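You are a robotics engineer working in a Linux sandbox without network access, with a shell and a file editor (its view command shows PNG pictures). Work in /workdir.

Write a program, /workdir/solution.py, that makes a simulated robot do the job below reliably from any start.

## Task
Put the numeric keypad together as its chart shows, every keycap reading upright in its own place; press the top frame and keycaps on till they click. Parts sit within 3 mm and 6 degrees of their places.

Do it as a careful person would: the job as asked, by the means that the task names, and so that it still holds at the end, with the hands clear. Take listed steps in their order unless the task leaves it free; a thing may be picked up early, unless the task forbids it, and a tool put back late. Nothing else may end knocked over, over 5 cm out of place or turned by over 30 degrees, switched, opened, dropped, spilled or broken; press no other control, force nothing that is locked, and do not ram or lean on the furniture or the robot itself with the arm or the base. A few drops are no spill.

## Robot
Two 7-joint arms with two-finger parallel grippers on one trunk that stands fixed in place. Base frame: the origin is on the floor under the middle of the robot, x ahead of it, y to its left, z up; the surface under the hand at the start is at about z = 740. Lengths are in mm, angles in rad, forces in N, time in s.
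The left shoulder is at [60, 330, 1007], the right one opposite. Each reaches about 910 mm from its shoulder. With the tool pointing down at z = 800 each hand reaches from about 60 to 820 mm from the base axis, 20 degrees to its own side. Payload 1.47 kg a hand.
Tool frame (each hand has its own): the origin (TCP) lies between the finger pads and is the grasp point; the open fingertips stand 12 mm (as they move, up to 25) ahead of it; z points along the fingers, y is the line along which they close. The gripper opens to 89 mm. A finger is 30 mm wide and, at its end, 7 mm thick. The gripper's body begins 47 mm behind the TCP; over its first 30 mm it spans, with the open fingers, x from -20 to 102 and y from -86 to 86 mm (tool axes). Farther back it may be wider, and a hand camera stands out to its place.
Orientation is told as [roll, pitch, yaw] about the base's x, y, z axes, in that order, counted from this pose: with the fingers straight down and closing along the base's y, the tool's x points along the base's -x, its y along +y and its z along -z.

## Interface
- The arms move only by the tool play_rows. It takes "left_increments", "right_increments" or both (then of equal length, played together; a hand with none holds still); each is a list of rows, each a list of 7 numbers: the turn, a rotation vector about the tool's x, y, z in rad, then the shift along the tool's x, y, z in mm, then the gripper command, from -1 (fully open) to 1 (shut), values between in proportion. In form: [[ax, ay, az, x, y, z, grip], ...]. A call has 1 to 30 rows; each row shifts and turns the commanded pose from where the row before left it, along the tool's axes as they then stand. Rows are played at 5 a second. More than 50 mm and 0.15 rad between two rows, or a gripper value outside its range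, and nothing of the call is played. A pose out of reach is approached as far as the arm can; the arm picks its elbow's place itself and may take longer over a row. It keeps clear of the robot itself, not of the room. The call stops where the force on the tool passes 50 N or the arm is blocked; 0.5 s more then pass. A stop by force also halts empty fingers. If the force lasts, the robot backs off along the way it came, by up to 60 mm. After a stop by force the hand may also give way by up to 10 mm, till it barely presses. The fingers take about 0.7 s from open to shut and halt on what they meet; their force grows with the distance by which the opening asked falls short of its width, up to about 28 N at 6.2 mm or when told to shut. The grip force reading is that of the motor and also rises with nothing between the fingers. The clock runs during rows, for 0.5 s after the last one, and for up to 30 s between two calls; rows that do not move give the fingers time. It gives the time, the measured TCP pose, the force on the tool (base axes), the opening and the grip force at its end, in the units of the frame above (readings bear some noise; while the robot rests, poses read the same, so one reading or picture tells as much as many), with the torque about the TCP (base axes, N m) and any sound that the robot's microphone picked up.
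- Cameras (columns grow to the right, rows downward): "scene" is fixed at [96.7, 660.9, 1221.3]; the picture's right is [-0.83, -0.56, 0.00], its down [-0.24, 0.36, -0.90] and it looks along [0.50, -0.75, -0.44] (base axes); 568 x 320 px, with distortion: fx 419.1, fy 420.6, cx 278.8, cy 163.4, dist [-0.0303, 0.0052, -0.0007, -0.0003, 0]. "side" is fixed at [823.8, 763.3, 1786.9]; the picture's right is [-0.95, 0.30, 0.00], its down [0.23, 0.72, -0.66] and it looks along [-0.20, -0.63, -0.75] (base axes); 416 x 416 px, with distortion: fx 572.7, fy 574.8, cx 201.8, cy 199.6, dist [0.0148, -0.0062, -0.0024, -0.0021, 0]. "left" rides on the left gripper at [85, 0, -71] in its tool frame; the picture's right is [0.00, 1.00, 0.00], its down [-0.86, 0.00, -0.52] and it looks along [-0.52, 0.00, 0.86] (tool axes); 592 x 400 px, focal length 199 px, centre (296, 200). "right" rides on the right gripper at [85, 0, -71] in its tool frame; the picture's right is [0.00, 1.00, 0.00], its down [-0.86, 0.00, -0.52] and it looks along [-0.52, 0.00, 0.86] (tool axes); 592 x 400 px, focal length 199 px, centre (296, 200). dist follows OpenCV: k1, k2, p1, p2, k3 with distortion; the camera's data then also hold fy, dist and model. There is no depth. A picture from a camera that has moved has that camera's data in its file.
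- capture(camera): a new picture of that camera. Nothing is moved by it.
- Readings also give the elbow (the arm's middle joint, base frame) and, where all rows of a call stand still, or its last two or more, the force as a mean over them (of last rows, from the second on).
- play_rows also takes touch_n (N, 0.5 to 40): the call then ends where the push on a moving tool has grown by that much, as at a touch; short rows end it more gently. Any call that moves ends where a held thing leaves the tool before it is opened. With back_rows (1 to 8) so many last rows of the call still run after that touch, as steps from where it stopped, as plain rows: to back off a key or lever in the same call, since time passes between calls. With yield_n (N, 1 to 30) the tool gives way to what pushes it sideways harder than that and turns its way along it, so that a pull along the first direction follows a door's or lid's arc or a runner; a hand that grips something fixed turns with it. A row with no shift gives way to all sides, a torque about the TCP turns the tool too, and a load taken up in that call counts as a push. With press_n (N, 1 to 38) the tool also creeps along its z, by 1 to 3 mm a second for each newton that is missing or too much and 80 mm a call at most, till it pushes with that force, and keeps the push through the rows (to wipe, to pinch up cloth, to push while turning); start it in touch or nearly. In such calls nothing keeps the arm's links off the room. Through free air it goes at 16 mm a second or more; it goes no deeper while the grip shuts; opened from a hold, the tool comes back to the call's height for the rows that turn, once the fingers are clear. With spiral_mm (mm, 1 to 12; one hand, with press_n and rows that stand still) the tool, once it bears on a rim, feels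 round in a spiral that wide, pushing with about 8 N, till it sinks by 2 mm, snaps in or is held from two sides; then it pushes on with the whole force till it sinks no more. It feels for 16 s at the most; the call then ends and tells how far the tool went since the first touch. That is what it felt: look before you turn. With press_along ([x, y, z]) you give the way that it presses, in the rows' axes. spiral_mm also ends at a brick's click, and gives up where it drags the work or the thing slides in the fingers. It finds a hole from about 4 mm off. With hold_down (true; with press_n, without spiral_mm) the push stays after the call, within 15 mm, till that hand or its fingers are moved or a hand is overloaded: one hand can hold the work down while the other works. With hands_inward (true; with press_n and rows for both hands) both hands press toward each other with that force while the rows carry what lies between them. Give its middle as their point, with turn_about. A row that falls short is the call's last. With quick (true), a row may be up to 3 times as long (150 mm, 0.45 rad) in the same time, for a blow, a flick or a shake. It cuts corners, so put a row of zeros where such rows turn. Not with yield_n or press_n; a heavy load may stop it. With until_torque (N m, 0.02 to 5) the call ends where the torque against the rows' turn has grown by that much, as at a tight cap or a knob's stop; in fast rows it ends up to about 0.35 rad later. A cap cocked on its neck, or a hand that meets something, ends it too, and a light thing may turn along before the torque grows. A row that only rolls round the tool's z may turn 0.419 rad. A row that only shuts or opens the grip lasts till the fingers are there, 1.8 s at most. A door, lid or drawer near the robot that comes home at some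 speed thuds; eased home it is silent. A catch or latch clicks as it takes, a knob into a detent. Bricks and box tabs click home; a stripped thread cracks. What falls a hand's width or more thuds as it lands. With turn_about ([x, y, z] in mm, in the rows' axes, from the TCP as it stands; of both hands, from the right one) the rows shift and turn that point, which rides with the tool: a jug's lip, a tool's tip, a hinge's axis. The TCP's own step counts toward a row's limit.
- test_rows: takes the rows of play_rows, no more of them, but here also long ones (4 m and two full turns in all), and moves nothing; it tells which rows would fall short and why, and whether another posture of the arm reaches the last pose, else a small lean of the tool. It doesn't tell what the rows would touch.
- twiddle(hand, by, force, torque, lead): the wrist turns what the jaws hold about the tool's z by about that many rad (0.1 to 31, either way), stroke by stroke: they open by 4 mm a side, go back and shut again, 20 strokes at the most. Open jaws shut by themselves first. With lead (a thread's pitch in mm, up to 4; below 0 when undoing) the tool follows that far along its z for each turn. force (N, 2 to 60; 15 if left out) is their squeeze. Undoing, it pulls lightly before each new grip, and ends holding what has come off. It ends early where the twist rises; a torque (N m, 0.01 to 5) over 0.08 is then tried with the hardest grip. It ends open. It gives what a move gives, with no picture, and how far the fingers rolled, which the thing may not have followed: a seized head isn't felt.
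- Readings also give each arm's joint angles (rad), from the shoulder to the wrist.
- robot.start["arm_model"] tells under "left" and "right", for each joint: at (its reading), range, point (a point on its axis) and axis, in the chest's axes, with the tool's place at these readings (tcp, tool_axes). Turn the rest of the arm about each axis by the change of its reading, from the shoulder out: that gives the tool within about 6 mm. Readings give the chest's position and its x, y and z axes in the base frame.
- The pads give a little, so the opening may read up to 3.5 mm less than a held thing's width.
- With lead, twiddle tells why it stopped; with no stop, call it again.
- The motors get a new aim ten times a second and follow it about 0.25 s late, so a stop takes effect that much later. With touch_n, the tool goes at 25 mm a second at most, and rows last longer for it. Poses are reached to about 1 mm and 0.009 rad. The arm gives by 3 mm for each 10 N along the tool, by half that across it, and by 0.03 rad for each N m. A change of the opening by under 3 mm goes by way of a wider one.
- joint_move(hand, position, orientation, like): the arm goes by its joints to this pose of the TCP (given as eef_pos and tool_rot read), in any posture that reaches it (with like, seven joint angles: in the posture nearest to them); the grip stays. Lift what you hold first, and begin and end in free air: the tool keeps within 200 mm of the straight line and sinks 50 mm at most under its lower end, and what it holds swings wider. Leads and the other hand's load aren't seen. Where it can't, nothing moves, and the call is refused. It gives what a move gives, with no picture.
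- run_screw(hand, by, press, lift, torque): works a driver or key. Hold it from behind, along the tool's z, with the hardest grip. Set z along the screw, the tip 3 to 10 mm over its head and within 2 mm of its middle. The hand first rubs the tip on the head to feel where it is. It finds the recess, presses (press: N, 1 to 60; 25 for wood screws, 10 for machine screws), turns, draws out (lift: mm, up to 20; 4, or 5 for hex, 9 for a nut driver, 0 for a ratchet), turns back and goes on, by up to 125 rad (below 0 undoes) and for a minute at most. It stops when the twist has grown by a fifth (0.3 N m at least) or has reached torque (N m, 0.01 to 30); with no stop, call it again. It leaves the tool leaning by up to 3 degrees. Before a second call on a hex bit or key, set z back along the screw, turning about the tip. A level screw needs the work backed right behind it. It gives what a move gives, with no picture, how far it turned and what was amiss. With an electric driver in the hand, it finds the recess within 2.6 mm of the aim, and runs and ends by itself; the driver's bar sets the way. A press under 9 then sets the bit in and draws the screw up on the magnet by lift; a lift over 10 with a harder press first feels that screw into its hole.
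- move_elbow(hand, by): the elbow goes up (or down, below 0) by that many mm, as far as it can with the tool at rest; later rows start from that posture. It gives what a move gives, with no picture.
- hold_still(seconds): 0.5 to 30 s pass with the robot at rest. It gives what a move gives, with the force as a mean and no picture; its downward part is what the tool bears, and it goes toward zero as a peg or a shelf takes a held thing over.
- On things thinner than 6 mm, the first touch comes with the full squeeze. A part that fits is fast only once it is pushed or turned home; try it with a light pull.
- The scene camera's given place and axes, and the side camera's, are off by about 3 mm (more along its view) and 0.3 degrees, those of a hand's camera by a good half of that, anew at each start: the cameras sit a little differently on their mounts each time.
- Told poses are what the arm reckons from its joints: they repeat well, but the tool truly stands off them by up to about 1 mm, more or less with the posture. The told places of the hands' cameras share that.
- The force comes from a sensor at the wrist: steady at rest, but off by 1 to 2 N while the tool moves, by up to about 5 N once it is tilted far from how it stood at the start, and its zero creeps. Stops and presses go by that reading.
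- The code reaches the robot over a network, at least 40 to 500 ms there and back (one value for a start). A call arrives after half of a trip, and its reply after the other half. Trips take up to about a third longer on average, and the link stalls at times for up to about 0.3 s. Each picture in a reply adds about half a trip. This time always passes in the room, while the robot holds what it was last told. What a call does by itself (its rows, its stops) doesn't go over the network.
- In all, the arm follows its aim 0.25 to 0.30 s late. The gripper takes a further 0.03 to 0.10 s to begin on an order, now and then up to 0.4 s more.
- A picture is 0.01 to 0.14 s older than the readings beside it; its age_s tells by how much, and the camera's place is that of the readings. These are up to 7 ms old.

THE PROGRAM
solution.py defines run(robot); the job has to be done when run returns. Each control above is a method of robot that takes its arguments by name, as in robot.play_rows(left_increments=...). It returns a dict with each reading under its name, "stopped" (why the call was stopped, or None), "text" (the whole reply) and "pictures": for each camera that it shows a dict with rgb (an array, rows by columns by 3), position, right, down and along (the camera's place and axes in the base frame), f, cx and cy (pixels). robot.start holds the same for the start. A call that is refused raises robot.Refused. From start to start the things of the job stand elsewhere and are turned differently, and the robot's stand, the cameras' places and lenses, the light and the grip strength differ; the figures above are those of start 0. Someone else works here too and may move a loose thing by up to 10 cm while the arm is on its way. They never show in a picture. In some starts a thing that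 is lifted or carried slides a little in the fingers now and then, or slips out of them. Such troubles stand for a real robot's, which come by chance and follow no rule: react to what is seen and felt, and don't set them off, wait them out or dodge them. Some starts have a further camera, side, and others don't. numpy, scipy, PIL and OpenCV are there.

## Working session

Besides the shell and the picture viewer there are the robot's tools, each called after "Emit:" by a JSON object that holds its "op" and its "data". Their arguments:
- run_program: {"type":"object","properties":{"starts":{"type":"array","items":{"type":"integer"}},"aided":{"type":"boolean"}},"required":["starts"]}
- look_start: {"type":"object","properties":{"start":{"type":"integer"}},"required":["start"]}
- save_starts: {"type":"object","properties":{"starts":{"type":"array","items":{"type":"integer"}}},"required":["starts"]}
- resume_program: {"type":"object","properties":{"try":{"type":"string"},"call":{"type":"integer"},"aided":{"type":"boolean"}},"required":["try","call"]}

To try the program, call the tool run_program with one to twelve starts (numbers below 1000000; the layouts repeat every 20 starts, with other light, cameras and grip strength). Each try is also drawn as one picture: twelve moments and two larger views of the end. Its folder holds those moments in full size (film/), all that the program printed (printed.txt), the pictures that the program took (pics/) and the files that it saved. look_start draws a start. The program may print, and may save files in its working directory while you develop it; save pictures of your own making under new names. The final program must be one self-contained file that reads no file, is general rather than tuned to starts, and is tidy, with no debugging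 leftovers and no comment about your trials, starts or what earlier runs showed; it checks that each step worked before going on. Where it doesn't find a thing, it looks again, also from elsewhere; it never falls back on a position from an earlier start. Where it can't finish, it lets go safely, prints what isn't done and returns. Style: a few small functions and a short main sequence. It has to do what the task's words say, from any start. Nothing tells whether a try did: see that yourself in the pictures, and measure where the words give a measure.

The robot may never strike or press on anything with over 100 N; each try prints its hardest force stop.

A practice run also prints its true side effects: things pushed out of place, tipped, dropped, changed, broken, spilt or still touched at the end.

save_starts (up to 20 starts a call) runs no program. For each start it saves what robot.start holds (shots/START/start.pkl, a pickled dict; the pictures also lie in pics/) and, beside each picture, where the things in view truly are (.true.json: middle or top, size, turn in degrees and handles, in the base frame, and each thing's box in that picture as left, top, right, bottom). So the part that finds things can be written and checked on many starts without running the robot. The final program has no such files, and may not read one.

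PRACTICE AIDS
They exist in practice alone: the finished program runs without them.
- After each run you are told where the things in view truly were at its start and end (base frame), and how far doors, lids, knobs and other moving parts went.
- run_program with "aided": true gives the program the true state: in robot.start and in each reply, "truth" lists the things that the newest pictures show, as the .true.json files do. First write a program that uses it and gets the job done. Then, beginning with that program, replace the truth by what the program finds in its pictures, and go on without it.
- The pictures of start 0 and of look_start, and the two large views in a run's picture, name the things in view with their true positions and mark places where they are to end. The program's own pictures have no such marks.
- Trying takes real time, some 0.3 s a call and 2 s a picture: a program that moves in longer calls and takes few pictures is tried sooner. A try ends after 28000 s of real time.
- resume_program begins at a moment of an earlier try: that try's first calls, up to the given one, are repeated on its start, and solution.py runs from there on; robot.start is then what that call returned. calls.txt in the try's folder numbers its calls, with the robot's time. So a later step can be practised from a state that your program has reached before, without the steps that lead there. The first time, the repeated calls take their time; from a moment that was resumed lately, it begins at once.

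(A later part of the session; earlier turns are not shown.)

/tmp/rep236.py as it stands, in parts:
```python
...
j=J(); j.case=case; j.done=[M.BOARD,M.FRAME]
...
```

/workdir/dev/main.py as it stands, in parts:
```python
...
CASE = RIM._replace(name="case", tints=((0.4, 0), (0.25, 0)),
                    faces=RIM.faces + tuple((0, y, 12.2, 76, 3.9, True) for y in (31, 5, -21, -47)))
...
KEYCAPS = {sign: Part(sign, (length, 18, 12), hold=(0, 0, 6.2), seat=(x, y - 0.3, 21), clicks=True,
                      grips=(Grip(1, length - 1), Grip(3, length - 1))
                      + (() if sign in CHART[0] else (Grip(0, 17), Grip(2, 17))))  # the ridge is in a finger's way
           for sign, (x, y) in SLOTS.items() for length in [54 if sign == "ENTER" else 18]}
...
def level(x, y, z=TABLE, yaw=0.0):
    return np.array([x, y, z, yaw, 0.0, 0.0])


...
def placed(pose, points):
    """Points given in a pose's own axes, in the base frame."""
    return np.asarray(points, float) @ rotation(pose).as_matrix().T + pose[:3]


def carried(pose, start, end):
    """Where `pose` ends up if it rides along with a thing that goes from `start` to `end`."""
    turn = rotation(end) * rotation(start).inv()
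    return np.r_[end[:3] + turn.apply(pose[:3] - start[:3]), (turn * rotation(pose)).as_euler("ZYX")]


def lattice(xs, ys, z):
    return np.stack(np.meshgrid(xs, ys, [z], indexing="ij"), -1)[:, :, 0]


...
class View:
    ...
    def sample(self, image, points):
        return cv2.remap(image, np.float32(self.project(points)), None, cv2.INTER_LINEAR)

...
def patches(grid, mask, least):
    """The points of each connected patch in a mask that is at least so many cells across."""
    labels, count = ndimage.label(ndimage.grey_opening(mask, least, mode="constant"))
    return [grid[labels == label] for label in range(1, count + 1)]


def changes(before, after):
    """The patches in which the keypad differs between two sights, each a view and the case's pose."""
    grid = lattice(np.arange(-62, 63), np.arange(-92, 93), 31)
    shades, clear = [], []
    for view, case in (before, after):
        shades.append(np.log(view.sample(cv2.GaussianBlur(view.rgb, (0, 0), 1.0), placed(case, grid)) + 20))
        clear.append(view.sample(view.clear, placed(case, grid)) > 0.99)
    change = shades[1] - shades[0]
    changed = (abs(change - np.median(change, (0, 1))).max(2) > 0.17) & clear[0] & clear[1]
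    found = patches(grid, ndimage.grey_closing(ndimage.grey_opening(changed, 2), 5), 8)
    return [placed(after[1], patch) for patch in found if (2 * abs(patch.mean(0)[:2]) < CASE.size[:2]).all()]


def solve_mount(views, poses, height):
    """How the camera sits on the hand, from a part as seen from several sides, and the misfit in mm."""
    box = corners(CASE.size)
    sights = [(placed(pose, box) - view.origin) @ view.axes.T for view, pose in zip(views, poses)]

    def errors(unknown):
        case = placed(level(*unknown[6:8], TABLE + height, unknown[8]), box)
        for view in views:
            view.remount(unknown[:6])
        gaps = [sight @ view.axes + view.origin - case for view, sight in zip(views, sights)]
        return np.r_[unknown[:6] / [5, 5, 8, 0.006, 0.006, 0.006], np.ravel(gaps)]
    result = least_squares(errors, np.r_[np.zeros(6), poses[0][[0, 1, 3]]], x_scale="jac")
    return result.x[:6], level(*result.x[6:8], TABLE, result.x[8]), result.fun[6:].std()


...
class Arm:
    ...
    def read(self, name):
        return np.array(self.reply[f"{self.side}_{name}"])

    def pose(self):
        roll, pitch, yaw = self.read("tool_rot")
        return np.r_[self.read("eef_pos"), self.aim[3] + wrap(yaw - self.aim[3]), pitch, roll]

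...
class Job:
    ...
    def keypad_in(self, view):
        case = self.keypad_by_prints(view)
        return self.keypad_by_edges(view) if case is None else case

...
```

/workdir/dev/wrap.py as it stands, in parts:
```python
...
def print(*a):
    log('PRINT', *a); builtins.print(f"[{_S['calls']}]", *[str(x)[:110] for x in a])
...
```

View /tmp/cmp.png

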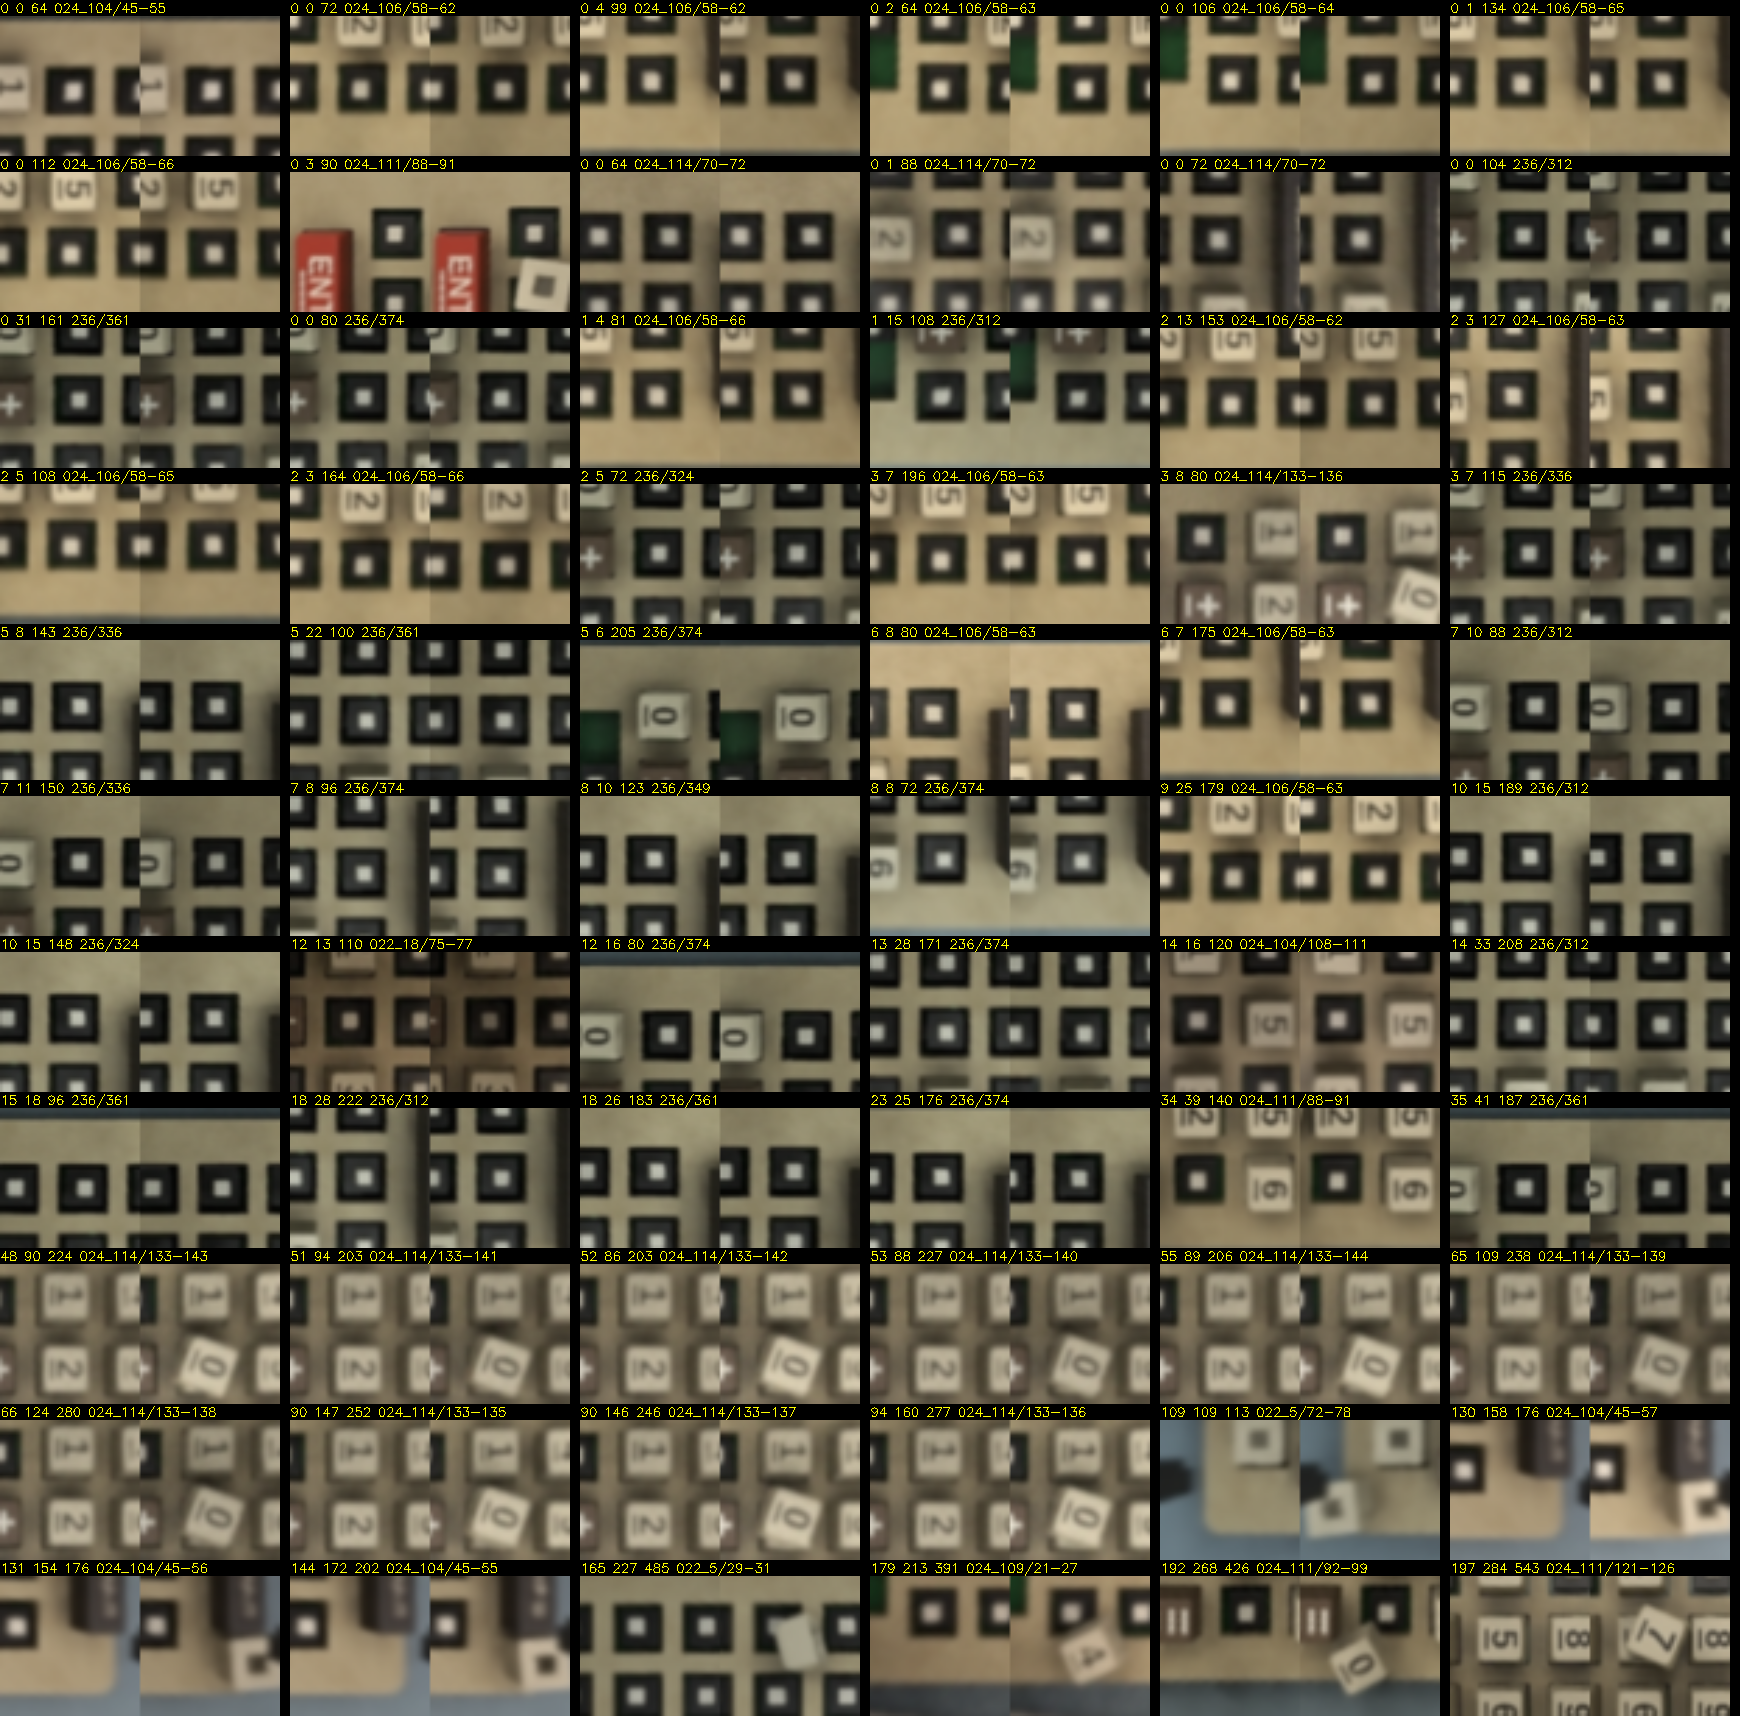

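```bash
cd /workdir/dev; python - <<'E'
s=open('main.py').read()
old=s[s.index('def changes(before, after):'):s.index('def solve_mount(')]
new='''def differs(old, new, shift):
    """Where two images differ in a way that a shift by up to so many cells does not explain."""
    window, pairs = (2 * shift + 1, 2 * shift + 1, 1), ((old, new), (new, old), (-old, -new), (-new, -old))
    return np.max([one - ndimage.maximum_filter(other, window) for one, other in pairs], (0, 3)) > 0.17


def changes(before, after):
    """The patches in which the keypad differs between two sights, each a view and the case's pose."""
    grid = lattice(np.arange(-62, 63), np.arange(-92, 93), 31)
    shades, clear = [], []
    for view, case in (before, after):
        shades.append(np.log(view.sample(cv2.GaussianBlur(view.rgb, (0, 0), 1.0), placed(case, grid)) + 20))
        clear.append(view.sample(view.clear, placed(case, grid)) > 0.99)
    shades[1] -= np.median(shades[1] - shades[0], (0, 1))
    changed, surely = (differs(*shades, shift) & clear[0] & clear[1] for shift in (0, 1))
    found = patches(np.dstack([grid, surely]), ndimage.grey_closing(ndimage.grey_opening(changed, 2), 5), 8)
    found = [patch[:, :3] for patch in found if patch[:, 3].sum() > 60]
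    return [placed(after[1], patch) for patch in found if (2 * abs(patch.mean(0)[:2]) < CASE.size[:2]).all()]


'''
open('main.py','w').write(s.replace(old,new))
E
awk 'length>120' main.py; diff main_v8.py main.py; cp /tmp/pairs236.pkl /tmp/pairs236_old.pkl
sed -i 's/^pickle.dump.*$//' /tmp/rep236.py
cat >> /tmp/rep236.py <<'E'
j.done+=[M.KEYCAPS[s] for s in ['3','1','=','ENTER','5']]; v=view(567,mount); j.case=j.keypad_in(v); before=(v,j.case)
v=view(659,mount); j.case=j.keypad_in(v)
print('real stray',[(p.shape,np.round(M.carried(M.level(*p.mean(0)),j.case,M.ORIGIN)[:2])) for p in M.changes(before,(v,j.case))])
import main_v8 as O
print('old version',[(p.shape,np.round(M.carried(M.level(*p.mean(0)),j.case,M.ORIGIN)[:2])) for p in O.changes(before,(v,j.case))])
E
python /tmp/rep236.py | tail -8; cp main.py main_v9.py; cp main.py ../solution.py
```

```text
356a357,362
> def differs(old, new, shift):
>     """Where two images differ in a way that a shift by up to so many cells does not explain."""
>     window, pairs = (2 * shift + 1, 2 * shift + 1, 1), ((old, new), (new, old), (-old, -new), (-new, -old))
>     return np.max([one - ndimage.maximum_filter(other, window) for one, other in pairs], (0, 3)) > 0.17
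> 
> 
364,366c370,373
<     change = shades[1] - shades[0]
<     changed = (abs(change - np.median(change, (0, 1))).max(2) > 0.17) & clear[0] & clear[1]
<     found = patches(grid, ndimage.grey_closing(ndimage.grey_opening(changed, 2), 5), 8)
---
>     shades[1] -= np.median(shades[1] - shades[0], (0, 1))
>     changed, surely = (differs(*shades, shift) & clear[0] & clear[1] for shift in (0, 1))
>     found = patches(np.dstack([grid, surely]), ndimage.grey_closing(ndimage.grey_opening(changed, 2), 5), 8)
>     found = [patch[:, :3] for patch in found if patch[:, 3].sum() > 60]
312 [ 630.91 -229.33  740.      1.25    0.      0.  ] []
324 [ 630.93 -229.39  740.      1.25    0.      0.  ] []
336 [ 630.88 -229.15  740.      1.25    0.      0.  ] []
349 [ 631.27 -228.84  740.      1.25    0.      0.  ] []
361 [ 631.2  -228.86  740.      1.25    0.      0.  ] []
374 [ 631.7  -229.12  740.      1.25    0.      0.  ] []
real stray [((916, 3), array([  9., -18.]))]
old version [((254, 3), array([-26.,  17.])), ((371, 3), array([-23.,  42.])), ((230, 3), array([-10.,  75.])), ((259, 3), array([ -5., -55.])), ((916, 3), array([  9., -18.])), ((255, 3), array([ 1., 42.])), ((130, 3), array([14., 74.])), ((242, 3), array([23., 41.]))]
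```

Emit:
{"op": "run_program", "data": {"starts": [248,249,250,251,252,253,254,255,256,257,258,259], "aided": false}}

```text
start 248: the program ran to its end; ended at 689 s after 504 calls; force stops 0; side effects: none; picture: runs/039_start248/film.png
truly, at the start (base frame, mm): keypad case middle [551.0, -225.0, 749.0], turned -91.0 degrees; switch board middle [559.0, -414.0, 746.0], turned 75.0 degrees; top frame middle [564.0, -598.0, 750.0], turned 102.0 degrees; seven keycap middle [340.0, -194.0, 746.0], turned 130.0 degrees; eight keycap middle [463.0, 122.0, 746.0], turned -144.0 degrees; nine keycap middle [648.0, -48.0, 746.0], turned -132.0 degrees; four keycap middle [682.0, -306.0, 746.0], turned -48.0 degrees; five keycap middle [579.0, -78.0, 746.0], turned -144.0 degrees; six keycap middle [393.0, 18.0, 746.0], turned -109.0 degrees; one keycap middle [505.0, -87.0, 746.0], turned 171.0 degrees; two keycap middle [705.0, -38.0, 746.0], turned 13.0 degrees; three keycap middle [678.0, 132.0, 746.0], turned -98.0 degrees; zero keycap middle [440.0, -88.0, 746.0], turned -135.0 degrees; plus keycap middle [654.0, -94.0, 746.0], turned 6.0 degrees; equals keycap middle [564.0, 65.0, 746.0], turned -66.0 degrees; enter keycap middle [708.0, 29.0, 746.0], turned -33.0 degrees
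truly, at the end (base frame, mm): keypad case middle [550.0, -225.0, 749.0], turned -91.0 degrees; switch board middle [546.0, -225.0, 758.0], turned -91.0 degrees; top frame middle [550.0, -225.0, 765.0], turned -91.0 degrees; seven keycap middle [594.0, -200.0, 767.0], turned -91.0 degrees; eight keycap middle [594.0, -226.0, 767.0], turned -91.0 degrees; nine keycap middle [594.0, -252.0, 767.0], turned -92.0 degrees; four keycap middle [568.0, -199.0, 767.0], turned -92.0 degrees; five keycap middle [568.0, -225.0, 767.0], turned -91.0 degrees; six keycap middle [568.0, -251.0, 767.0], turned -91.0 degrees; one keycap middle [542.0, -199.0, 767.0], turned -91.0 degrees; two keycap middle [542.0, -225.0, 767.0], turned -91.0 degrees; three keycap middle [542.0, -251.0, 767.0], turned -91.0 degrees; zero keycap middle [516.0, -199.0, 767.0], turned -91.0 degrees; plus keycap middle [516.0, -225.0, 767.0], turned -91.0 degrees; equals keycap middle [516.0, -251.0, 767.0], turned -92.0 degrees; enter keycap middle [490.0, -224.0, 767.0], turned -91.0 degrees
the keypad is together

start 249: the program ran to its end; ended at 1018 s after 608 calls; force stops 0; side effects: none; picture: runs/039_start249/film.png
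truly, at the start (base frame, mm): keypad case middle [698.0, -133.0, 749.0], turned 8.0 degrees; switch board middle [514.0, -287.0, 746.0], turned -84.0 degrees; top frame middle [593.0, -472.0, 750.0], turned 171.0 degrees; seven keycap middle [421.0, 66.0, 746.0], turned -45.0 degrees; eight keycap middle [657.0, 134.0, 746.0], turned 118.0 degrees; nine keycap middle [518.0, 94.0, 746.0], turned -154.0 degrees; four keycap middle [496.0, -181.0, 746.0], turned -168.0 degrees; five keycap middle [403.0, 107.0, 746.0], turned 31.0 degrees; six keycap middle [639.0, -4.0, 746.0], turned 137.0 degrees; one keycap middle [708.0, 212.0, 746.0], turned -88.0 degrees; two keycap middle [733.0, 66.0, 746.0], turned 90.0 degrees; three keycap middle [561.0, -86.0, 746.0], turned 72.0 degrees; zero keycap middle [571.0, -176.0, 746.0], turned -24.0 degrees; plus keycap middle [676.0, 52.0, 746.0], turned -175.0 degrees; equals keycap middle [632.0, 49.0, 746.0], turned -129.0 degrees; enter keycap middle [539.0, 16.0, 746.0], turned 22.0 degrees
truly, at the end (base frame, mm): keypad case middle [698.0, -133.0, 749.0], turned 8.0 degrees; switch board middle [699.0, -136.0, 758.0], turned 8.0 degrees; top frame middle [698.0, -133.0, 765.0], turned 8.0 degrees; seven keycap middle [667.0, -92.0, 767.0], turned 8.0 degrees; eight keycap middle [693.0, -88.0, 767.0], turned 8.0 degrees; nine keycap middle [718.0, -85.0, 767.0], turned 8.0 degrees; four keycap middle [671.0, -118.0, 767.0], turned 8.0 degrees; five keycap middle [696.0, -114.0, 767.0], turned 8.0 degrees; six keycap middle [722.0, -111.0, 767.0], turned 8.0 degrees; one keycap middle [674.0, -144.0, 767.0], turned 8.0 degrees; two keycap middle [700.0, -140.0, 767.0], turned 8.0 degrees; three keycap middle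 [726.0, -136.0, 767.0], turned 8.0 degrees; zero keycap middle [678.0, -169.0, 767.0], turned 8.0 degrees; plus keycap middle [703.0, -166.0, 767.0], turned 8.0 degrees; equals keycap middle [729.0, -162.0, 767.0], turned 8.0 degrees; enter keycap middle [707.0, -191.0, 767.0], turned 7.0 degrees
the keypad is together

start 250: the program ran to its end; ended at 796 s after 598 calls; force stops 0; side effects: none; picture: runs/039_start250/film.png
truly, at the start (base frame, mm): keypad case middle [566.0, -191.0, 749.0], turned -90.0 degrees; switch board middle [509.0, -326.0, 746.0], turned 90.0 degrees; top frame middle [583.0, -516.0, 750.0], turned -142.0 degrees; seven keycap middle [587.0, 162.0, 746.0], turned -61.0 degrees; eight keycap middle [402.0, -206.0, 746.0], turned 97.0 degrees; nine keycap middle [631.0, -109.0, 746.0], turned 49.0 degrees; four keycap middle [589.0, -44.0, 746.0], turned 146.0 degrees; five keycap middle [556.0, 45.0, 746.0], turned 145.0 degrees; six keycap middle [729.0, -279.0, 746.0], turned -162.0 degrees; one keycap middle [581.0, 99.0, 746.0], turned -21.0 degrees; two keycap middle [693.0, -75.0, 746.0], turned 109.0 degrees; three keycap middle [345.0, 50.0, 746.0], turned -123.0 degrees; zero keycap middle [421.0, -114.0, 746.0], turned -82.0 degrees; plus keycap middle [460.0, -88.0, 746.0], turned 132.0 degrees; equals keycap middle [716.0, 8.0, 746.0], turned 132.0 degrees; enter keycap middle [738.0, 124.0, 746.0], turned -162.0 degrees
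truly, at the end (base frame, mm): keypad case middle [567.0, -193.0, 749.0], turned -90.0 degrees; switch board middle [562.0, -193.0, 758.0], turned -90.0 degrees; top frame middle [567.0, -193.0, 765.0], turned -90.0 degrees; seven keycap middle [610.0, -167.0, 767.0], turned -91.0 degrees; eight keycap middle [610.0, -193.0, 767.0], turned -90.0 degrees; nine keycap middle [610.0, -219.0, 767.0], turned -90.0 degrees; four keycap middle [584.0, -167.0, 767.0], turned -90.0 degrees; five keycap middle [584.0, -193.0, 767.0], turned -90.0 degrees; six keycap middle [584.0, -219.0, 767.0], turned -90.0 degrees; one keycap middle [558.0, -167.0, 767.0], turned -90.0 degrees; two keycap middle [558.0, -193.0, 767.0], turned -90.0 degrees; three keycap middle [558.0, -219.0, 767.0], turned -90.0 degrees; zero keycap middle [532.0, -167.0, 767.0], turned -90.0 degrees; plus keycap middle [532.0, -193.0, 767.0], turned -90.0 degrees; equals keycap middle [532.0, -219.0, 767.0], turned -90.0 degrees; enter keycap middle [506.0, -193.0, 767.0], turned -91.0 degrees
setback: stopped in row 5 (right hand): the held thing left the tool; the commanded pose is now the measured one
setback: 7 sits badly in the fingers
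setback: stopped in row 6 (right hand): the held thing left the tool; the commanded pose is now the measured one
the keypad is together

start 251: the program ran to its end; ended at 717 s after 489 calls; force stops 0; side effects: none; picture: runs/039_start251/film.png
truly, at the start (base frame, mm): keypad case middle [572.0, -210.0, 749.0], turned -90.0 degrees; switch board middle [595.0, -376.0, 746.0], turned -116.0 degrees; top frame middle [534.0, -537.0, 750.0], turned -100.0 degrees; seven keycap middle [693.0, 84.0, 746.0], turned -27.0 degrees; eight keycap middle [688.0, -61.0, 746.0], turned 38.0 degrees; nine keycap middle [480.0, 28.0, 746.0], turned -113.0 degrees; four keycap middle [685.0, -197.0, 746.0], turned 90.0 degrees; five keycap middle [604.0, -25.0, 746.0], turned 22.0 degrees; six keycap middle [425.0, -175.0, 746.0], turned -89.0 degrees; one keycap middle [824.0, 118.0, 746.0], turned -148.0 degrees; two keycap middle [333.0, -157.0, 746.0], turned 38.0 degrees; three keycap middle [482.0, 137.0, 746.0], turned 130.0 degrees; zero keycap middle [560.0, 55.0, 746.0], turned -135.0 degrees; plus keycap middle [582.0, 189.0, 746.0], turned 103.0 degrees; equals keycap middle [707.0, -132.0, 746.0], turned 64.0 degrees; enter keycap middle [544.0, -91.0, 746.0], turned 12.0 degrees
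truly, at the end (base frame, mm): keypad case middle [571.0, -210.0, 749.0], turned -90.0 degrees; switch board middle [567.0, -211.0, 758.0], turned -90.0 degrees; top frame middle [571.0, -210.0, 765.0], turned -90.0 degrees; seven keycap middle [615.0, -185.0, 767.0], turned -90.0 degrees; eight keycap middle [615.0, -211.0, 767.0], turned -90.0 degrees; nine keycap middle [615.0, -237.0, 767.0], turned -90.0 degrees; four keycap middle [589.0, -185.0, 767.0], turned -89.0 degrees; five keycap middle [589.0, -211.0, 767.0], turned -90.0 degrees; six keycap middle [589.0, -237.0, 767.0], turned -90.0 degrees; one keycap middle [563.0, -185.0, 767.0], turned -90.0 degrees; two keycap middle [563.0, -211.0, 767.0], turned -90.0 degrees; three keycap middle [563.0, -237.0, 767.0], turned -90.0 degrees; zero keycap middle [537.0, -185.0, 767.0], turned -90.0 degrees; plus keycap middle [537.0, -211.0, 767.0], turned -90.0 degrees; equals keycap middle [537.0, -237.0, 767.0], turned -90.0 degrees; enter keycap middle [511.0, -211.0, 767.0], turned -90.0 degrees
the keypad is together

start 252: the program ran to its end; ended at 733 s after 468 calls; force stops 0; side effects: none; picture: runs/039_start252/film.png
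truly, at the start (base frame, mm): keypad case middle [582.0, -174.0, 749.0], turned -91.0 degrees; switch board middle [518.0, -310.0, 746.0], turned -90.0 degrees; top frame middle [660.0, -492.0, 750.0], turned 127.0 degrees; seven keycap middle [656.0, -55.0, 746.0], turned -42.0 degrees; eight keycap middle [661.0, 47.0, 746.0], turned 44.0 degrees; nine keycap middle [410.0, -82.0, 746.0], turned -61.0 degrees; four keycap middle [588.0, 13.0, 746.0], turned 99.0 degrees; five keycap middle [520.0, -66.0, 746.0], turned -56.0 degrees; six keycap middle [378.0, 120.0, 746.0], turned -31.0 degrees; one keycap middle [596.0, -71.0, 746.0], turned 165.0 degrees; two keycap middle [716.0, -141.0, 746.0], turned -56.0 degrees; three keycap middle [699.0, -27.0, 746.0], turned -108.0 degrees; zero keycap middle [758.0, 99.0, 746.0], turned -52.0 degrees; plus keycap middle [464.0, 17.0, 746.0], turned 58.0 degrees; equals keycap middle [682.0, -338.0, 746.0], turned -146.0 degrees; enter keycap middle [635.0, 133.0, 746.0], turned -71.0 degrees
truly, at the end (base frame, mm): keypad case middle [582.0, -174.0, 749.0], turned -91.0 degrees; switch board middle [578.0, -174.0, 758.0], turned -91.0 degrees; top frame middle [582.0, -174.0, 765.0], turned -91.0 degrees; seven keycap middle [626.0, -148.0, 767.0], turned -91.0 degrees; eight keycap middle [626.0, -174.0, 767.0], turned -91.0 degrees; nine keycap middle [625.0, -200.0, 767.0], turned -92.0 degrees; four keycap middle [600.0, -148.0, 767.0], turned -91.0 degrees; five keycap middle [600.0, -174.0, 767.0], turned -91.0 degrees; six keycap middle [599.0, -200.0, 767.0], turned -91.0 degrees; one keycap middle [574.0, -147.0, 767.0], turned -91.0 degrees; two keycap middle [574.0, -173.0, 767.0], turned -91.0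 degrees; three keycap middle [573.0, -199.0, 767.0], turned -91.0 degrees; zero keycap middle [548.0, -147.0, 767.0], turned -91.0 degrees; plus keycap middle [548.0, -173.0, 767.0], turned -91.0 degrees; equals keycap middle [547.0, -199.0, 767.0], turned -91.0 degrees; enter keycap middle [522.0, -173.0, 767.0], turned -91.0 degrees
the keypad is together

start 253: the program ran to its end; ended at 916 s after 622 calls; force stops 0; side effects: none; picture: runs/039_start253/film.png
truly, at the start (base frame, mm): keypad case middle [572.0, -160.0, 749.0], turned -90.0 degrees; switch board middle [587.0, -303.0, 746.0], turned 88.0 degrees; top frame middle [402.0, -464.0, 750.0], turned 1.0 degrees; seven keycap middle [740.0, 187.0, 746.0], turned 24.0 degrees; eight keycap middle [728.0, -240.0, 746.0], turned -5.0 degrees; nine keycap middle [577.0, 143.0, 746.0], turned -9.0 degrees; four keycap middle [554.0, -23.0, 746.0], turned 155.0 degrees; five keycap middle [449.0, -47.0, 746.0], turned -40.0 degrees; six keycap middle [699.0, -164.0, 746.0], turned 21.0 degrees; one keycap middle [636.0, -57.0, 746.0], turned 7.0 degrees; two keycap middle [588.0, 29.0, 746.0], turned -69.0 degrees; three keycap middle [708.0, 44.0, 746.0], turned 36.0 degrees; zero keycap middle [635.0, 134.0, 746.0], turned 47.0 degrees; plus keycap middle [635.0, 0.0, 746.0], turned 84.0 degrees; equals keycap middle [514.0, 230.0, 746.0], turned 14.0 degrees; enter keycap middle [543.0, 51.0, 746.0], turned 99.0 degrees
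truly, at the end (base frame, mm): keypad case middle [570.0, -161.0, 749.0], turned -90.0 degrees; switch board middle [566.0, -161.0, 758.0], turned -90.0 degrees; top frame middle [570.0, -161.0, 765.0], turned -90.0 degrees; seven keycap middle [614.0, -134.0, 767.0], turned -90.0 degrees; eight keycap middle [614.0, -160.0, 767.0], turned -90.0 degrees; nine keycap middle [614.0, -186.0, 767.0], turned -90.0 degrees; four keycap middle [588.0, -135.0, 767.0], turned -89.0 degrees; five keycap middle [588.0, -161.0, 767.0], turned -90.0 degrees; six keycap middle [588.0, -187.0, 767.0], turned -90.0 degrees; one keycap middle [562.0, -135.0, 767.0], turned -89.0 degrees; two keycap middle [562.0, -161.0, 767.0], turned -90.0 degrees; three keycap middle [562.0, -187.0, 767.0], turned -90.0 degrees; zero keycap middle [536.0, -135.0, 767.0], turned -90.0 degrees; plus keycap middle [536.0, -161.0, 767.0], turned -90.0 degrees; equals keycap middle [536.0, -187.0, 767.0], turned -90.0 degrees; enter keycap middle [510.0, -161.0, 767.0], turned -90.0 degrees
setback: 8 did not go home
setback: stopped in row 11 (left hand): the held thing left the tool; the commanded pose is now the measured one
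setback: 7 sits badly in the fingers
the keypad is together

start 254: the program ran to its end; ended at 701 s after 497 calls; force stops 0; side effects: none; picture: runs/039_start254/film.png
truly, at the start (base frame, mm): keypad case middle [399.0, -261.0, 749.0], turned 79.0 degrees; switch board middle [565.0, -413.0, 746.0], turned -71.0 degrees; top frame middle [561.0, -640.0, 750.0], turned -45.0 degrees; seven keycap middle [526.0, 53.0, 746.0], turned 134.0 degrees; eight keycap middle [675.0, -123.0, 746.0], turned 108.0 degrees; nine keycap middle [681.0, -362.0, 746.0], turned 129.0 degrees; four keycap middle [405.0, -159.0, 746.0], turned 174.0 degrees; five keycap middle [465.0, 108.0, 746.0], turned -52.0 degrees; six keycap middle [625.0, -145.0, 746.0], turned 52.0 degrees; one keycap middle [540.0, -95.0, 746.0], turned 52.0 degrees; two keycap middle [672.0, -258.0, 746.0], turned 90.0 degrees; three keycap middle [492.0, -70.0, 746.0], turned -46.0 degrees; zero keycap middle [714.0, 95.0, 746.0], turned -69.0 degrees; plus keycap middle [694.0, -64.0, 746.0], turned 179.0 degrees; equals keycap middle [555.0, -182.0, 746.0], turned -160.0 degrees; enter keycap middle [568.0, -284.0, 746.0], turned 57.0 degrees
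truly, at the end (base frame, mm): keypad case middle [398.0, -261.0, 749.0], turned 81.0 degrees; switch board middle [402.0, -262.0, 758.0], turned 81.0 degrees; top frame middle [398.0, -261.0, 765.0], turned 81.0 degrees; seven keycap middle [350.0, -280.0, 767.0], turned 80.0 degrees; eight keycap middle [354.0, -254.0, 767.0], turned 81.0 degrees; nine keycap middle [359.0, -228.0, 767.0], turned 81.0 degrees; four keycap middle [376.0, -284.0, 767.0], turned 80.0 degrees; five keycap middle [380.0, -258.0, 767.0], turned 81.0 degrees; six keycap middle [384.0, -232.0, 767.0], turned 80.0 degrees; one keycap middle [402.0, -288.0, 767.0], turned 81.0 degrees; two keycap middle [406.0, -262.0, 767.0], turned 81.0 degrees; three keycap middle [410.0, -237.0, 767.0], turned 81.0 degrees; zero keycap middle [427.0, -292.0, 767.0], turned 81.0 degrees; plus keycap middle [431.0, -266.0, 767.0], turned 81.0 degrees; equals keycap middle [436.0, -241.0, 767.0], turned 81.0 degrees; enter keycap middle [457.0, -271.0, 767.0], turned 80.0 degrees
setback: 9 sits badly in the fingers
the keypad is together

start 255: the program ran to its end; ended at 777 s after 536 calls; force stops 0; side effects: none; picture: runs/039_start255/film.png
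truly, at the start (base frame, mm): keypad case middle [587.0, -119.0, 749.0], turned -89.0 degrees; switch board middle [544.0, -282.0, 746.0], turned -63.0 degrees; top frame middle [423.0, -509.0, 750.0], turned -32.0 degrees; seven keycap middle [715.0, -203.0, 746.0], turned 177.0 degrees; eight keycap middle [519.0, -33.0, 746.0], turned 165.0 degrees; nine keycap middle [559.0, 4.0, 746.0], turned 122.0 degrees; four keycap middle [641.0, 60.0, 746.0], turned -19.0 degrees; five keycap middle [441.0, 6.0, 746.0], turned -105.0 degrees; six keycap middle [420.0, -110.0, 746.0], turned 113.0 degrees; one keycap middle [754.0, 79.0, 746.0], turned 24.0 degrees; two keycap middle [495.0, 170.0, 746.0], turned 80.0 degrees; three keycap middle [697.0, -98.0, 746.0], turned -16.0 degrees; zero keycap middle [448.0, 58.0, 746.0], turned 116.0 degrees; plus keycap middle [674.0, 13.0, 746.0], turned 170.0 degrees; equals keycap middle [696.0, -243.0, 746.0], turned 3.0 degrees; enter keycap middle [708.0, 135.0, 746.0], turned -180.0 degrees
truly, at the end (base frame, mm): keypad case middle [586.0, -120.0, 749.0], turned -89.0 degrees; switch board middle [582.0, -120.0, 758.0], turned -89.0 degrees; top frame middle [586.0, -120.0, 765.0], turned -89.0 degrees; seven keycap middle [630.0, -93.0, 767.0], turned -89.0 degrees; eight keycap middle [630.0, -119.0, 767.0], turned -89.0 degrees; nine keycap middle [631.0, -145.0, 767.0], turned -89.0 degrees; four keycap middle [604.0, -94.0, 767.0], turned -89.0 degrees; five keycap middle [604.0, -120.0, 767.0], turned -89.0 degrees; six keycap middle [605.0, -146.0, 767.0], turned -89.0 degrees; one keycap middle [578.0, -94.0, 767.0], turned -89.0 degrees; two keycap middle [578.0, -120.0, 767.0], turned -89.0 degrees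; three keycap middle [579.0, -146.0, 767.0], turned -89.0 degrees; zero keycap middle [552.0, -95.0, 767.0], turned -90.0 degrees; plus keycap middle [552.0, -121.0, 767.0], turned -89.0 degrees; equals keycap middle [553.0, -147.0, 767.0], turned -89.0 degrees; enter keycap middle [526.0, -121.0, 767.0], turned -89.0 degrees
setback: stopped in row 15 (right hand): the held thing left the tool; the commanded pose is now the measured one
the keypad is together

start 256: the program ran to its end; ended at 993 s after 565 calls; force stops 0; side effects: none; picture: runs/039_start256/film.png
truly, at the start (base frame, mm): keypad case middle [632.0, -228.0, 749.0], turned 71.0 degrees; switch board middle [688.0, -420.0, 746.0], turned -19.0 degrees; top frame middle [495.0, -489.0, 750.0], turned 59.0 degrees; seven keycap middle [536.0, 225.0, 746.0], turned 38.0 degrees; eight keycap middle [432.0, -42.0, 746.0], turned 46.0 degrees; nine keycap middle [616.0, 164.0, 746.0], turned 85.0 degrees; four keycap middle [768.0, 154.0, 746.0], turned -168.0 degrees; five keycap middle [535.0, 61.0, 746.0], turned 143.0 degrees; six keycap middle [519.0, -70.0, 746.0], turned -165.0 degrees; one keycap middle [614.0, 28.0, 746.0], turned -116.0 degrees; two keycap middle [675.0, -93.0, 746.0], turned -132.0 degrees; three keycap middle [451.0, 4.0, 746.0], turned -140.0 degrees; zero keycap middle [564.0, -57.0, 746.0], turned -121.0 degrees; plus keycap middle [433.0, -214.0, 746.0], turned 2.0 degrees; equals keycap middle [337.0, 43.0, 746.0], turned 95.0 degrees; enter keycap middle [397.0, 58.0, 746.0], turned 80.0 degrees
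truly, at the end (base frame, mm): keypad case middle [626.0, -227.0, 749.0], turned 72.0 degrees; switch board middle [630.0, -229.0, 758.0], turned 72.0 degrees; top frame middle [626.0, -227.0, 765.0], turned 72.0 degrees; seven keycap middle [576.0, -239.0, 767.0], turned 73.0 degrees; eight keycap middle [584.0, -214.0, 767.0], turned 73.0 degrees; nine keycap middle [592.0, -189.0, 767.0], turned 72.0 degrees; four keycap middle [601.0, -247.0, 767.0], turned 72.0 degrees; five keycap middle [609.0, -222.0, 767.0], turned 73.0 degrees; six keycap middle [616.0, -197.0, 767.0], turned 73.0 degrees; one keycap middle [625.0, -255.0, 767.0], turned 72.0 degrees; two keycap middle [633.0, -230.0, 767.0], turned 73.0 degrees; three keycap middle [641.0, -205.0, 767.0], turned 72.0 degrees; zero keycap middle [650.0, -262.0, 767.0], turned 72.0 degrees; plus keycap middle [658.0, -238.0, 767.0], turned 72.0 degrees; equals keycap middle [666.0, -213.0, 767.0], turned 72.0 degrees; enter keycap middle [683.0, -245.0, 767.0], turned 72.0 degrees
setback: the top frame has slid in the fingers
setback: 5 sits badly in the fingers
the keypad is together

start 257: the program ran to its end; ended at 929 s after 560 calls; force stops 0; side effects: none; picture: runs/039_start257/film.png
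truly, at the start (base frame, mm): keypad case middle [638.0, -37.0, 749.0], turned -66.0 degrees; switch board middle [600.0, -231.0, 746.0], turned -60.0 degrees; top frame middle [685.0, -443.0, 750.0], turned 176.0 degrees; seven keycap middle [590.0, 246.0, 746.0], turned -10.0 degrees; eight keycap middle [660.0, 252.0, 746.0], turned -97.0 degrees; nine keycap middle [396.0, -10.0, 746.0], turned 129.0 degrees; four keycap middle [444.0, -97.0, 746.0], turned 23.0 degrees; five keycap middle [594.0, 156.0, 746.0], turned -136.0 degrees; six keycap middle [357.0, 96.0, 746.0], turned 178.0 degrees; one keycap middle [658.0, 91.0, 746.0], turned -114.0 degrees; two keycap middle [480.0, 218.0, 746.0], turned 116.0 degrees; three keycap middle [421.0, 34.0, 746.0], turned -111.0 degrees; zero keycap middle [702.0, 183.0, 746.0], turned 142.0 degrees; plus keycap middle [501.0, 88.0, 746.0], turned 17.0 degrees; equals keycap middle [506.0, 174.0, 746.0], turned -121.0 degrees; enter keycap middle [419.0, 188.0, 746.0], turned 14.0 degrees
truly, at the end (base frame, mm): keypad case middle [638.0, -38.0, 749.0], turned -65.0 degrees; switch board middle [634.0, -39.0, 758.0], turned -65.0 degrees; top frame middle [638.0, -38.0, 765.0], turned -65.0 degrees; seven keycap middle [666.0, 5.0, 767.0], turned -65.0 degrees; eight keycap middle [677.0, -19.0, 767.0], turned -65.0 degrees; nine keycap middle [688.0, -43.0, 767.0], turned -66.0 degrees; four keycap middle [643.0, -6.0, 767.0], turned -65.0 degrees; five keycap middle [654.0, -30.0, 767.0], turned -65.0 degrees; six keycap middle [665.0, -54.0, 767.0], turned -65.0 degrees; one keycap middle [619.0, -17.0, 767.0], turned -65.0 degrees; two keycap middle [630.0, -41.0, 767.0], turned -65.0 degrees; three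 keycap middle [641.0, -65.0, 767.0], turned -65.0 degrees; zero keycap middle [596.0, -28.0, 767.0], turned -65.0 degrees; plus keycap middle [606.0, -52.0, 767.0], turned -65.0 degrees; equals keycap middle [617.0, -75.0, 767.0], turned -65.0 degrees; enter keycap middle [583.0, -63.0, 767.0], turned -65.0 degrees
setback: the top frame is not where it seemed to be
the keypad is together

start 258: the program ran to its end; ended at 962 s after 685 calls; force stops 0; side effects: none; picture: runs/039_start258/film.png
truly, at the start (base frame, mm): keypad case middle [463.0, -329.0, 749.0], turned 11.0 degrees; switch board middle [647.0, -394.0, 746.0], turned 124.0 degrees; top frame middle [498.0, -601.0, 750.0], turned -55.0 degrees; seven keycap middle [367.0, -47.0, 746.0], turned -173.0 degrees; eight keycap middle [621.0, 100.0, 746.0], turned 38.0 degrees; nine keycap middle [634.0, 142.0, 746.0], turned -13.0 degrees; four keycap middle [631.0, 52.0, 746.0], turned -79.0 degrees; five keycap middle [478.0, 41.0, 746.0], turned 135.0 degrees; six keycap middle [578.0, -262.0, 746.0], turned 35.0 degrees; one keycap middle [567.0, -105.0, 746.0], turned -83.0 degrees; two keycap middle [635.0, -28.0, 746.0], turned -59.0 degrees; three keycap middle [669.0, -126.0, 746.0], turned 142.0 degrees; zero keycap middle [437.0, 137.0, 746.0], turned 4.0 degrees; plus keycap middle [609.0, -136.0, 746.0], turned -41.0 degrees; equals keycap middle [782.0, 49.0, 746.0], turned 123.0 degrees; enter keycap middle [664.0, -209.0, 746.0], turned -144.0 degrees
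truly, at the end (base frame, mm): keypad case middle [459.0, -331.0, 749.0], turned 12.0 degrees; switch board middle [460.0, -335.0, 758.0], turned 12.0 degrees; top frame middle [459.0, -331.0, 765.0], turned 13.0 degrees; seven keycap middle [425.0, -293.0, 767.0], turned 12.0 degrees; eight keycap middle [450.0, -288.0, 767.0], turned 13.0 degrees; nine keycap middle [475.0, -282.0, 767.0], turned 13.0 degrees; four keycap middle [430.0, -319.0, 767.0], turned 12.0 degrees; five keycap middle [456.0, -313.0, 767.0], turned 12.0 degrees; six keycap middle [481.0, -307.0, 767.0], turned 12.0 degrees; one keycap middle [436.0, -344.0, 767.0], turned 13.0 degrees; two keycap middle [461.0, -338.0, 767.0], turned 12.0 degrees; three keycap middle [487.0, -333.0, 767.0], turned 13.0 degrees; zero keycap middle [441.0, -369.0, 767.0], turned 12.0 degrees; plus keycap middle [467.0, -364.0, 767.0], turned 12.0 degrees; equals keycap middle [492.0, -358.0, 767.0], turned 13.0 degrees; enter keycap middle [472.0, -389.0, 767.0], turned 13.0 degrees
setback: 8 sits badly in the fingers
setback: 0 did not go home
the keypad is together

start 259: the program ran to its end; ended at 876 s after 607 calls; force stops 0; side effects: none; picture: runs/039_start259/film.png
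truly, at the start (base frame, mm): keypad case middle [584.0, -157.0, 749.0], turned 11.0 degrees; switch board middle [680.0, -377.0, 746.0], turned 101.0 degrees; top frame middle [463.0, -528.0, 750.0], turned -27.0 degrees; seven keycap middle [790.0, 158.0, 746.0], turned -28.0 degrees; eight keycap middle [600.0, 177.0, 746.0], turned 178.0 degrees; nine keycap middle [529.0, 193.0, 746.0], turned -83.0 degrees; four keycap middle [732.0, -114.0, 746.0], turned -50.0 degrees; five keycap middle [471.0, -90.0, 746.0], turned -95.0 degrees; six keycap middle [589.0, 93.0, 746.0], turned -122.0 degrees; one keycap middle [372.0, -49.0, 746.0], turned 38.0 degrees; two keycap middle [637.0, 154.0, 746.0], turned 157.0 degrees; three keycap middle [553.0, -319.0, 746.0], turned 14.0 degrees; zero keycap middle [730.0, 109.0, 746.0], turned 68.0 degrees; plus keycap middle [447.0, -222.0, 746.0], turned -100.0 degrees; equals keycap middle [676.0, -158.0, 746.0], turned 179.0 degrees; enter keycap middle [680.0, 33.0, 746.0], turned 137.0 degrees
truly, at the end (base frame, mm): keypad case middle [583.0, -157.0, 749.0], turned 11.0 degrees; switch board middle [583.0, -162.0, 758.0], turned 11.0 degrees; top frame middle [583.0, -157.0, 765.0], turned 11.0 degrees; seven keycap middle [548.0, -120.0, 767.0], turned 11.0 degrees; eight keycap middle [574.0, -115.0, 767.0], turned 11.0 degrees; nine keycap middle [599.0, -109.0, 767.0], turned 12.0 degrees; four keycap middle [553.0, -145.0, 767.0], turned 12.0 degrees; five keycap middle [579.0, -140.0, 767.0], turned 11.0 degrees; six keycap middle [604.0, -135.0, 767.0], turned 11.0 degrees; one keycap middle [559.0, -171.0, 767.0], turned 11.0 degrees; two keycap middle [584.0, -166.0, 767.0], turned 11.0 degrees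; three keycap middle [610.0, -160.0, 767.0], turned 12.0 degrees; zero keycap middle [564.0, -196.0, 767.0], turned 11.0 degrees; plus keycap middle [589.0, -191.0, 767.0], turned 12.0 degrees; equals keycap middle [615.0, -186.0, 767.0], turned 11.0 degrees; enter keycap middle [594.0, -216.0, 767.0], turned 11.0 degrees
setback: 6 sits badly in the fingers
setback: 2 sits badly in the fingers
the keypad is together
```

```bash
cd /workdir; cat > /tmp/chk.py <<'E'
import numpy as np,cv2,glob
D={248:"550 -225 -91 546 -225 -91 550 -225 -91 594 -200 -91 594 -226 -91 594 -252 -92 568 -199 -92 568 -225 -91 568 -251 -91 542 -199 -91 542 -225 -91 542 -251 -91 516 -199 -91 516 -225 -91 516 -251 -92 490 -224 -91",
249:"698 -133 8 699 -136 8 698 -133 8 667 -92 8 693 -88 8 718 -85 8 671 -118 8 696 -114 8 722 -111 8 674 -144 8 700 -140 8 726 -136 8 678 -169 8 703 -166 8 729 -162 8 707 -191 7",
250:"567 -193 -90 562 -193 -90 567 -193 -90 610 -167 -91 610 -193 -90 610 -219 -90 584 -167 -90 584 -193 -90 584 -219 -90 558 -167 -90 558 -193 -90 558 -219 -90 532 -167 -90 532 -193 -90 532 -219 -90 506 -193 -91",
251:"571 -210 -90 567 -211 -90 571 -210 -90 615 -185 -90 615 -211 -90 615 -237 -90 589 -185 -89 589 -211 -90 589 -237 -90 563 -185 -90 563 -211 -90 563 -237 -90 537 -185 -90 537 -211 -90 537 -237 -90 511 -211 -90",
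252:"582 -174 -91 578 -174 -91 582 -174 -91 626 -148 -91 626 -174 -91 625 -200 -92 600 -148 -91 600 -174 -91 599 -200 -91 574 -147 -91 574 -173 -91 573 -199 -91 548 -147 -91 548 -173 -91 547 -199 -91 522 -173 -91",
253:"570 -161 -90 566 -161 -90 570 -161 -90 614 -134 -90 614 -160 -90 614 -186 -90 588 -135 -89 588 -161 -90 588 -187 -90 562 -135 -89 562 -161 -90 562 -187 -90 536 -135 -90 536 -161 -90 536 -187 -90 510 -161 -90",
254:"398 -261 81 402 -262 81 398 -261 81 350 -280 80 354 -254 81 359 -228 81 376 -284 80 380 -258 81 384 -232 80 402 -288 81 406 -262 81 410 -237 81 427 -292 81 431 -266 81 436 -241 81 457 -271 80",
255:"586 -120 -89 582 -120 -89 586 -120 -89 630 -93 -89 630 -119 -89 631 -145 -89 604 -94 -89 604 -120 -89 605 -146 -89 578 -94 -89 578 -120 -89 579 -146 -89 552 -95 -90 552 -121 -89 553 -147 -89 526 -121 -89",
256:"626 -227 72 630 -229 72 626 -227 72 576 -239 73 584 -214 73 592 -189 72 601 -247 72 609 -222 73 616 -197 73 625 -255 72 633 -230 73 641 -205 72 650 -262 72 658 -238 72 666 -213 72 683 -245 72",
257:"638 -38 -65 634 -39 -65 638 -38 -65 666 5 -65 677 -19 -65 688 -43 -66 643 -6 -65 654 -30 -65 665 -54 -65 619 -17 -65 630 -41 -65 641 -65 -65 596 -28 -65 606 -52 -65 617 -75 -65 583 -63 -65",
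258:"459 -331 12 460 -335 12 459 -331 13 425 -293 12 450 -288 13 475 -282 13 430 -319 12 456 -313 12 481 -307 12 436 -344 13 461 -338 12 487 -333 13 441 -369 12 467 -364 12 492 -358 13 472 -389 13",
259:"583 -157 11 583 -162 11 583 -157 11 548 -120 11 574 -115 11 599 -109 12 553 -145 12 579 -140 11 604 -135 11 559 -171 11 584 -166 11 610 -160 12 564 -196 11 589 -191 12 615 -186 11 594 -216 11"}
want=np.array([(0,-4),(0,0)]+[(26*c-26,44-26*r) for r in range(4) for c in range(3)]+[(0,-60)])
ims=[]
for s,t in D.items():
    a=np.array(t.split(),float).reshape(-1,3); y=np.radians(a[0,2]); R=np.array([[np.cos(y),-np.sin(y)],[np.sin(y),np.cos(y)]])
    print(s,'max mm %.1f'%np.linalg.norm((a[1:,:2]-a[0,:2])@R-want,axis=1).max(),'max deg',abs(a[1:,2]-a[0,2]).max())
    im=cv2.imread(sorted(glob.glob(f'runs/039_start{s}/pics/*right.png'))[-1])[10:250,150:450]; im=cv2.resize(im,None,fx=1.5,fy=1.5,interpolation=cv2.INTER_CUBIC)
    cv2.putText(im,str(s),(4,20),0,0.7,(0,255,255),2); ims.append(im)
cv2.imwrite('/tmp/ends.png',np.vstack([np.hstack(ims[i:i+4]) for i in (0,4,8)]))
E
python /tmp/chk.py; cmp solution.py runs/039_start259/solution.py && echo same; cat runs/039_*/printed.txt | sed -E 's/stopped in row.*left the tool.*/slipped out/; s/: [0-9=+] /: cap /' | sort | uniq -c
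```

```text
248 max mm 0.7 max deg 1.0
249 max mm 1.8 max deg 1.0
250 max mm 1.0 max deg 1.0
251 max mm 1.0 max deg 1.0
252 max mm 1.0 max deg 1.0
253 max mm 1.0 max deg 1.0
254 max mm 0.7 max deg 1.0
255 max mm 0.7 max deg 1.0
256 max mm 1.0 max deg 1.0
257 max mm 1.5 max deg 1.0
258 max mm 1.0 max deg 1.0
259 max mm 1.6 max deg 1.0
same
      2 setback: cap did not go home
      7 setback: cap sits badly in the fingers
      4 setback: slipped out
      1 setback: the top frame has slid in the fingers
      1 setback: the top frame is not where it seemed to be
     12 the keypad is together
```

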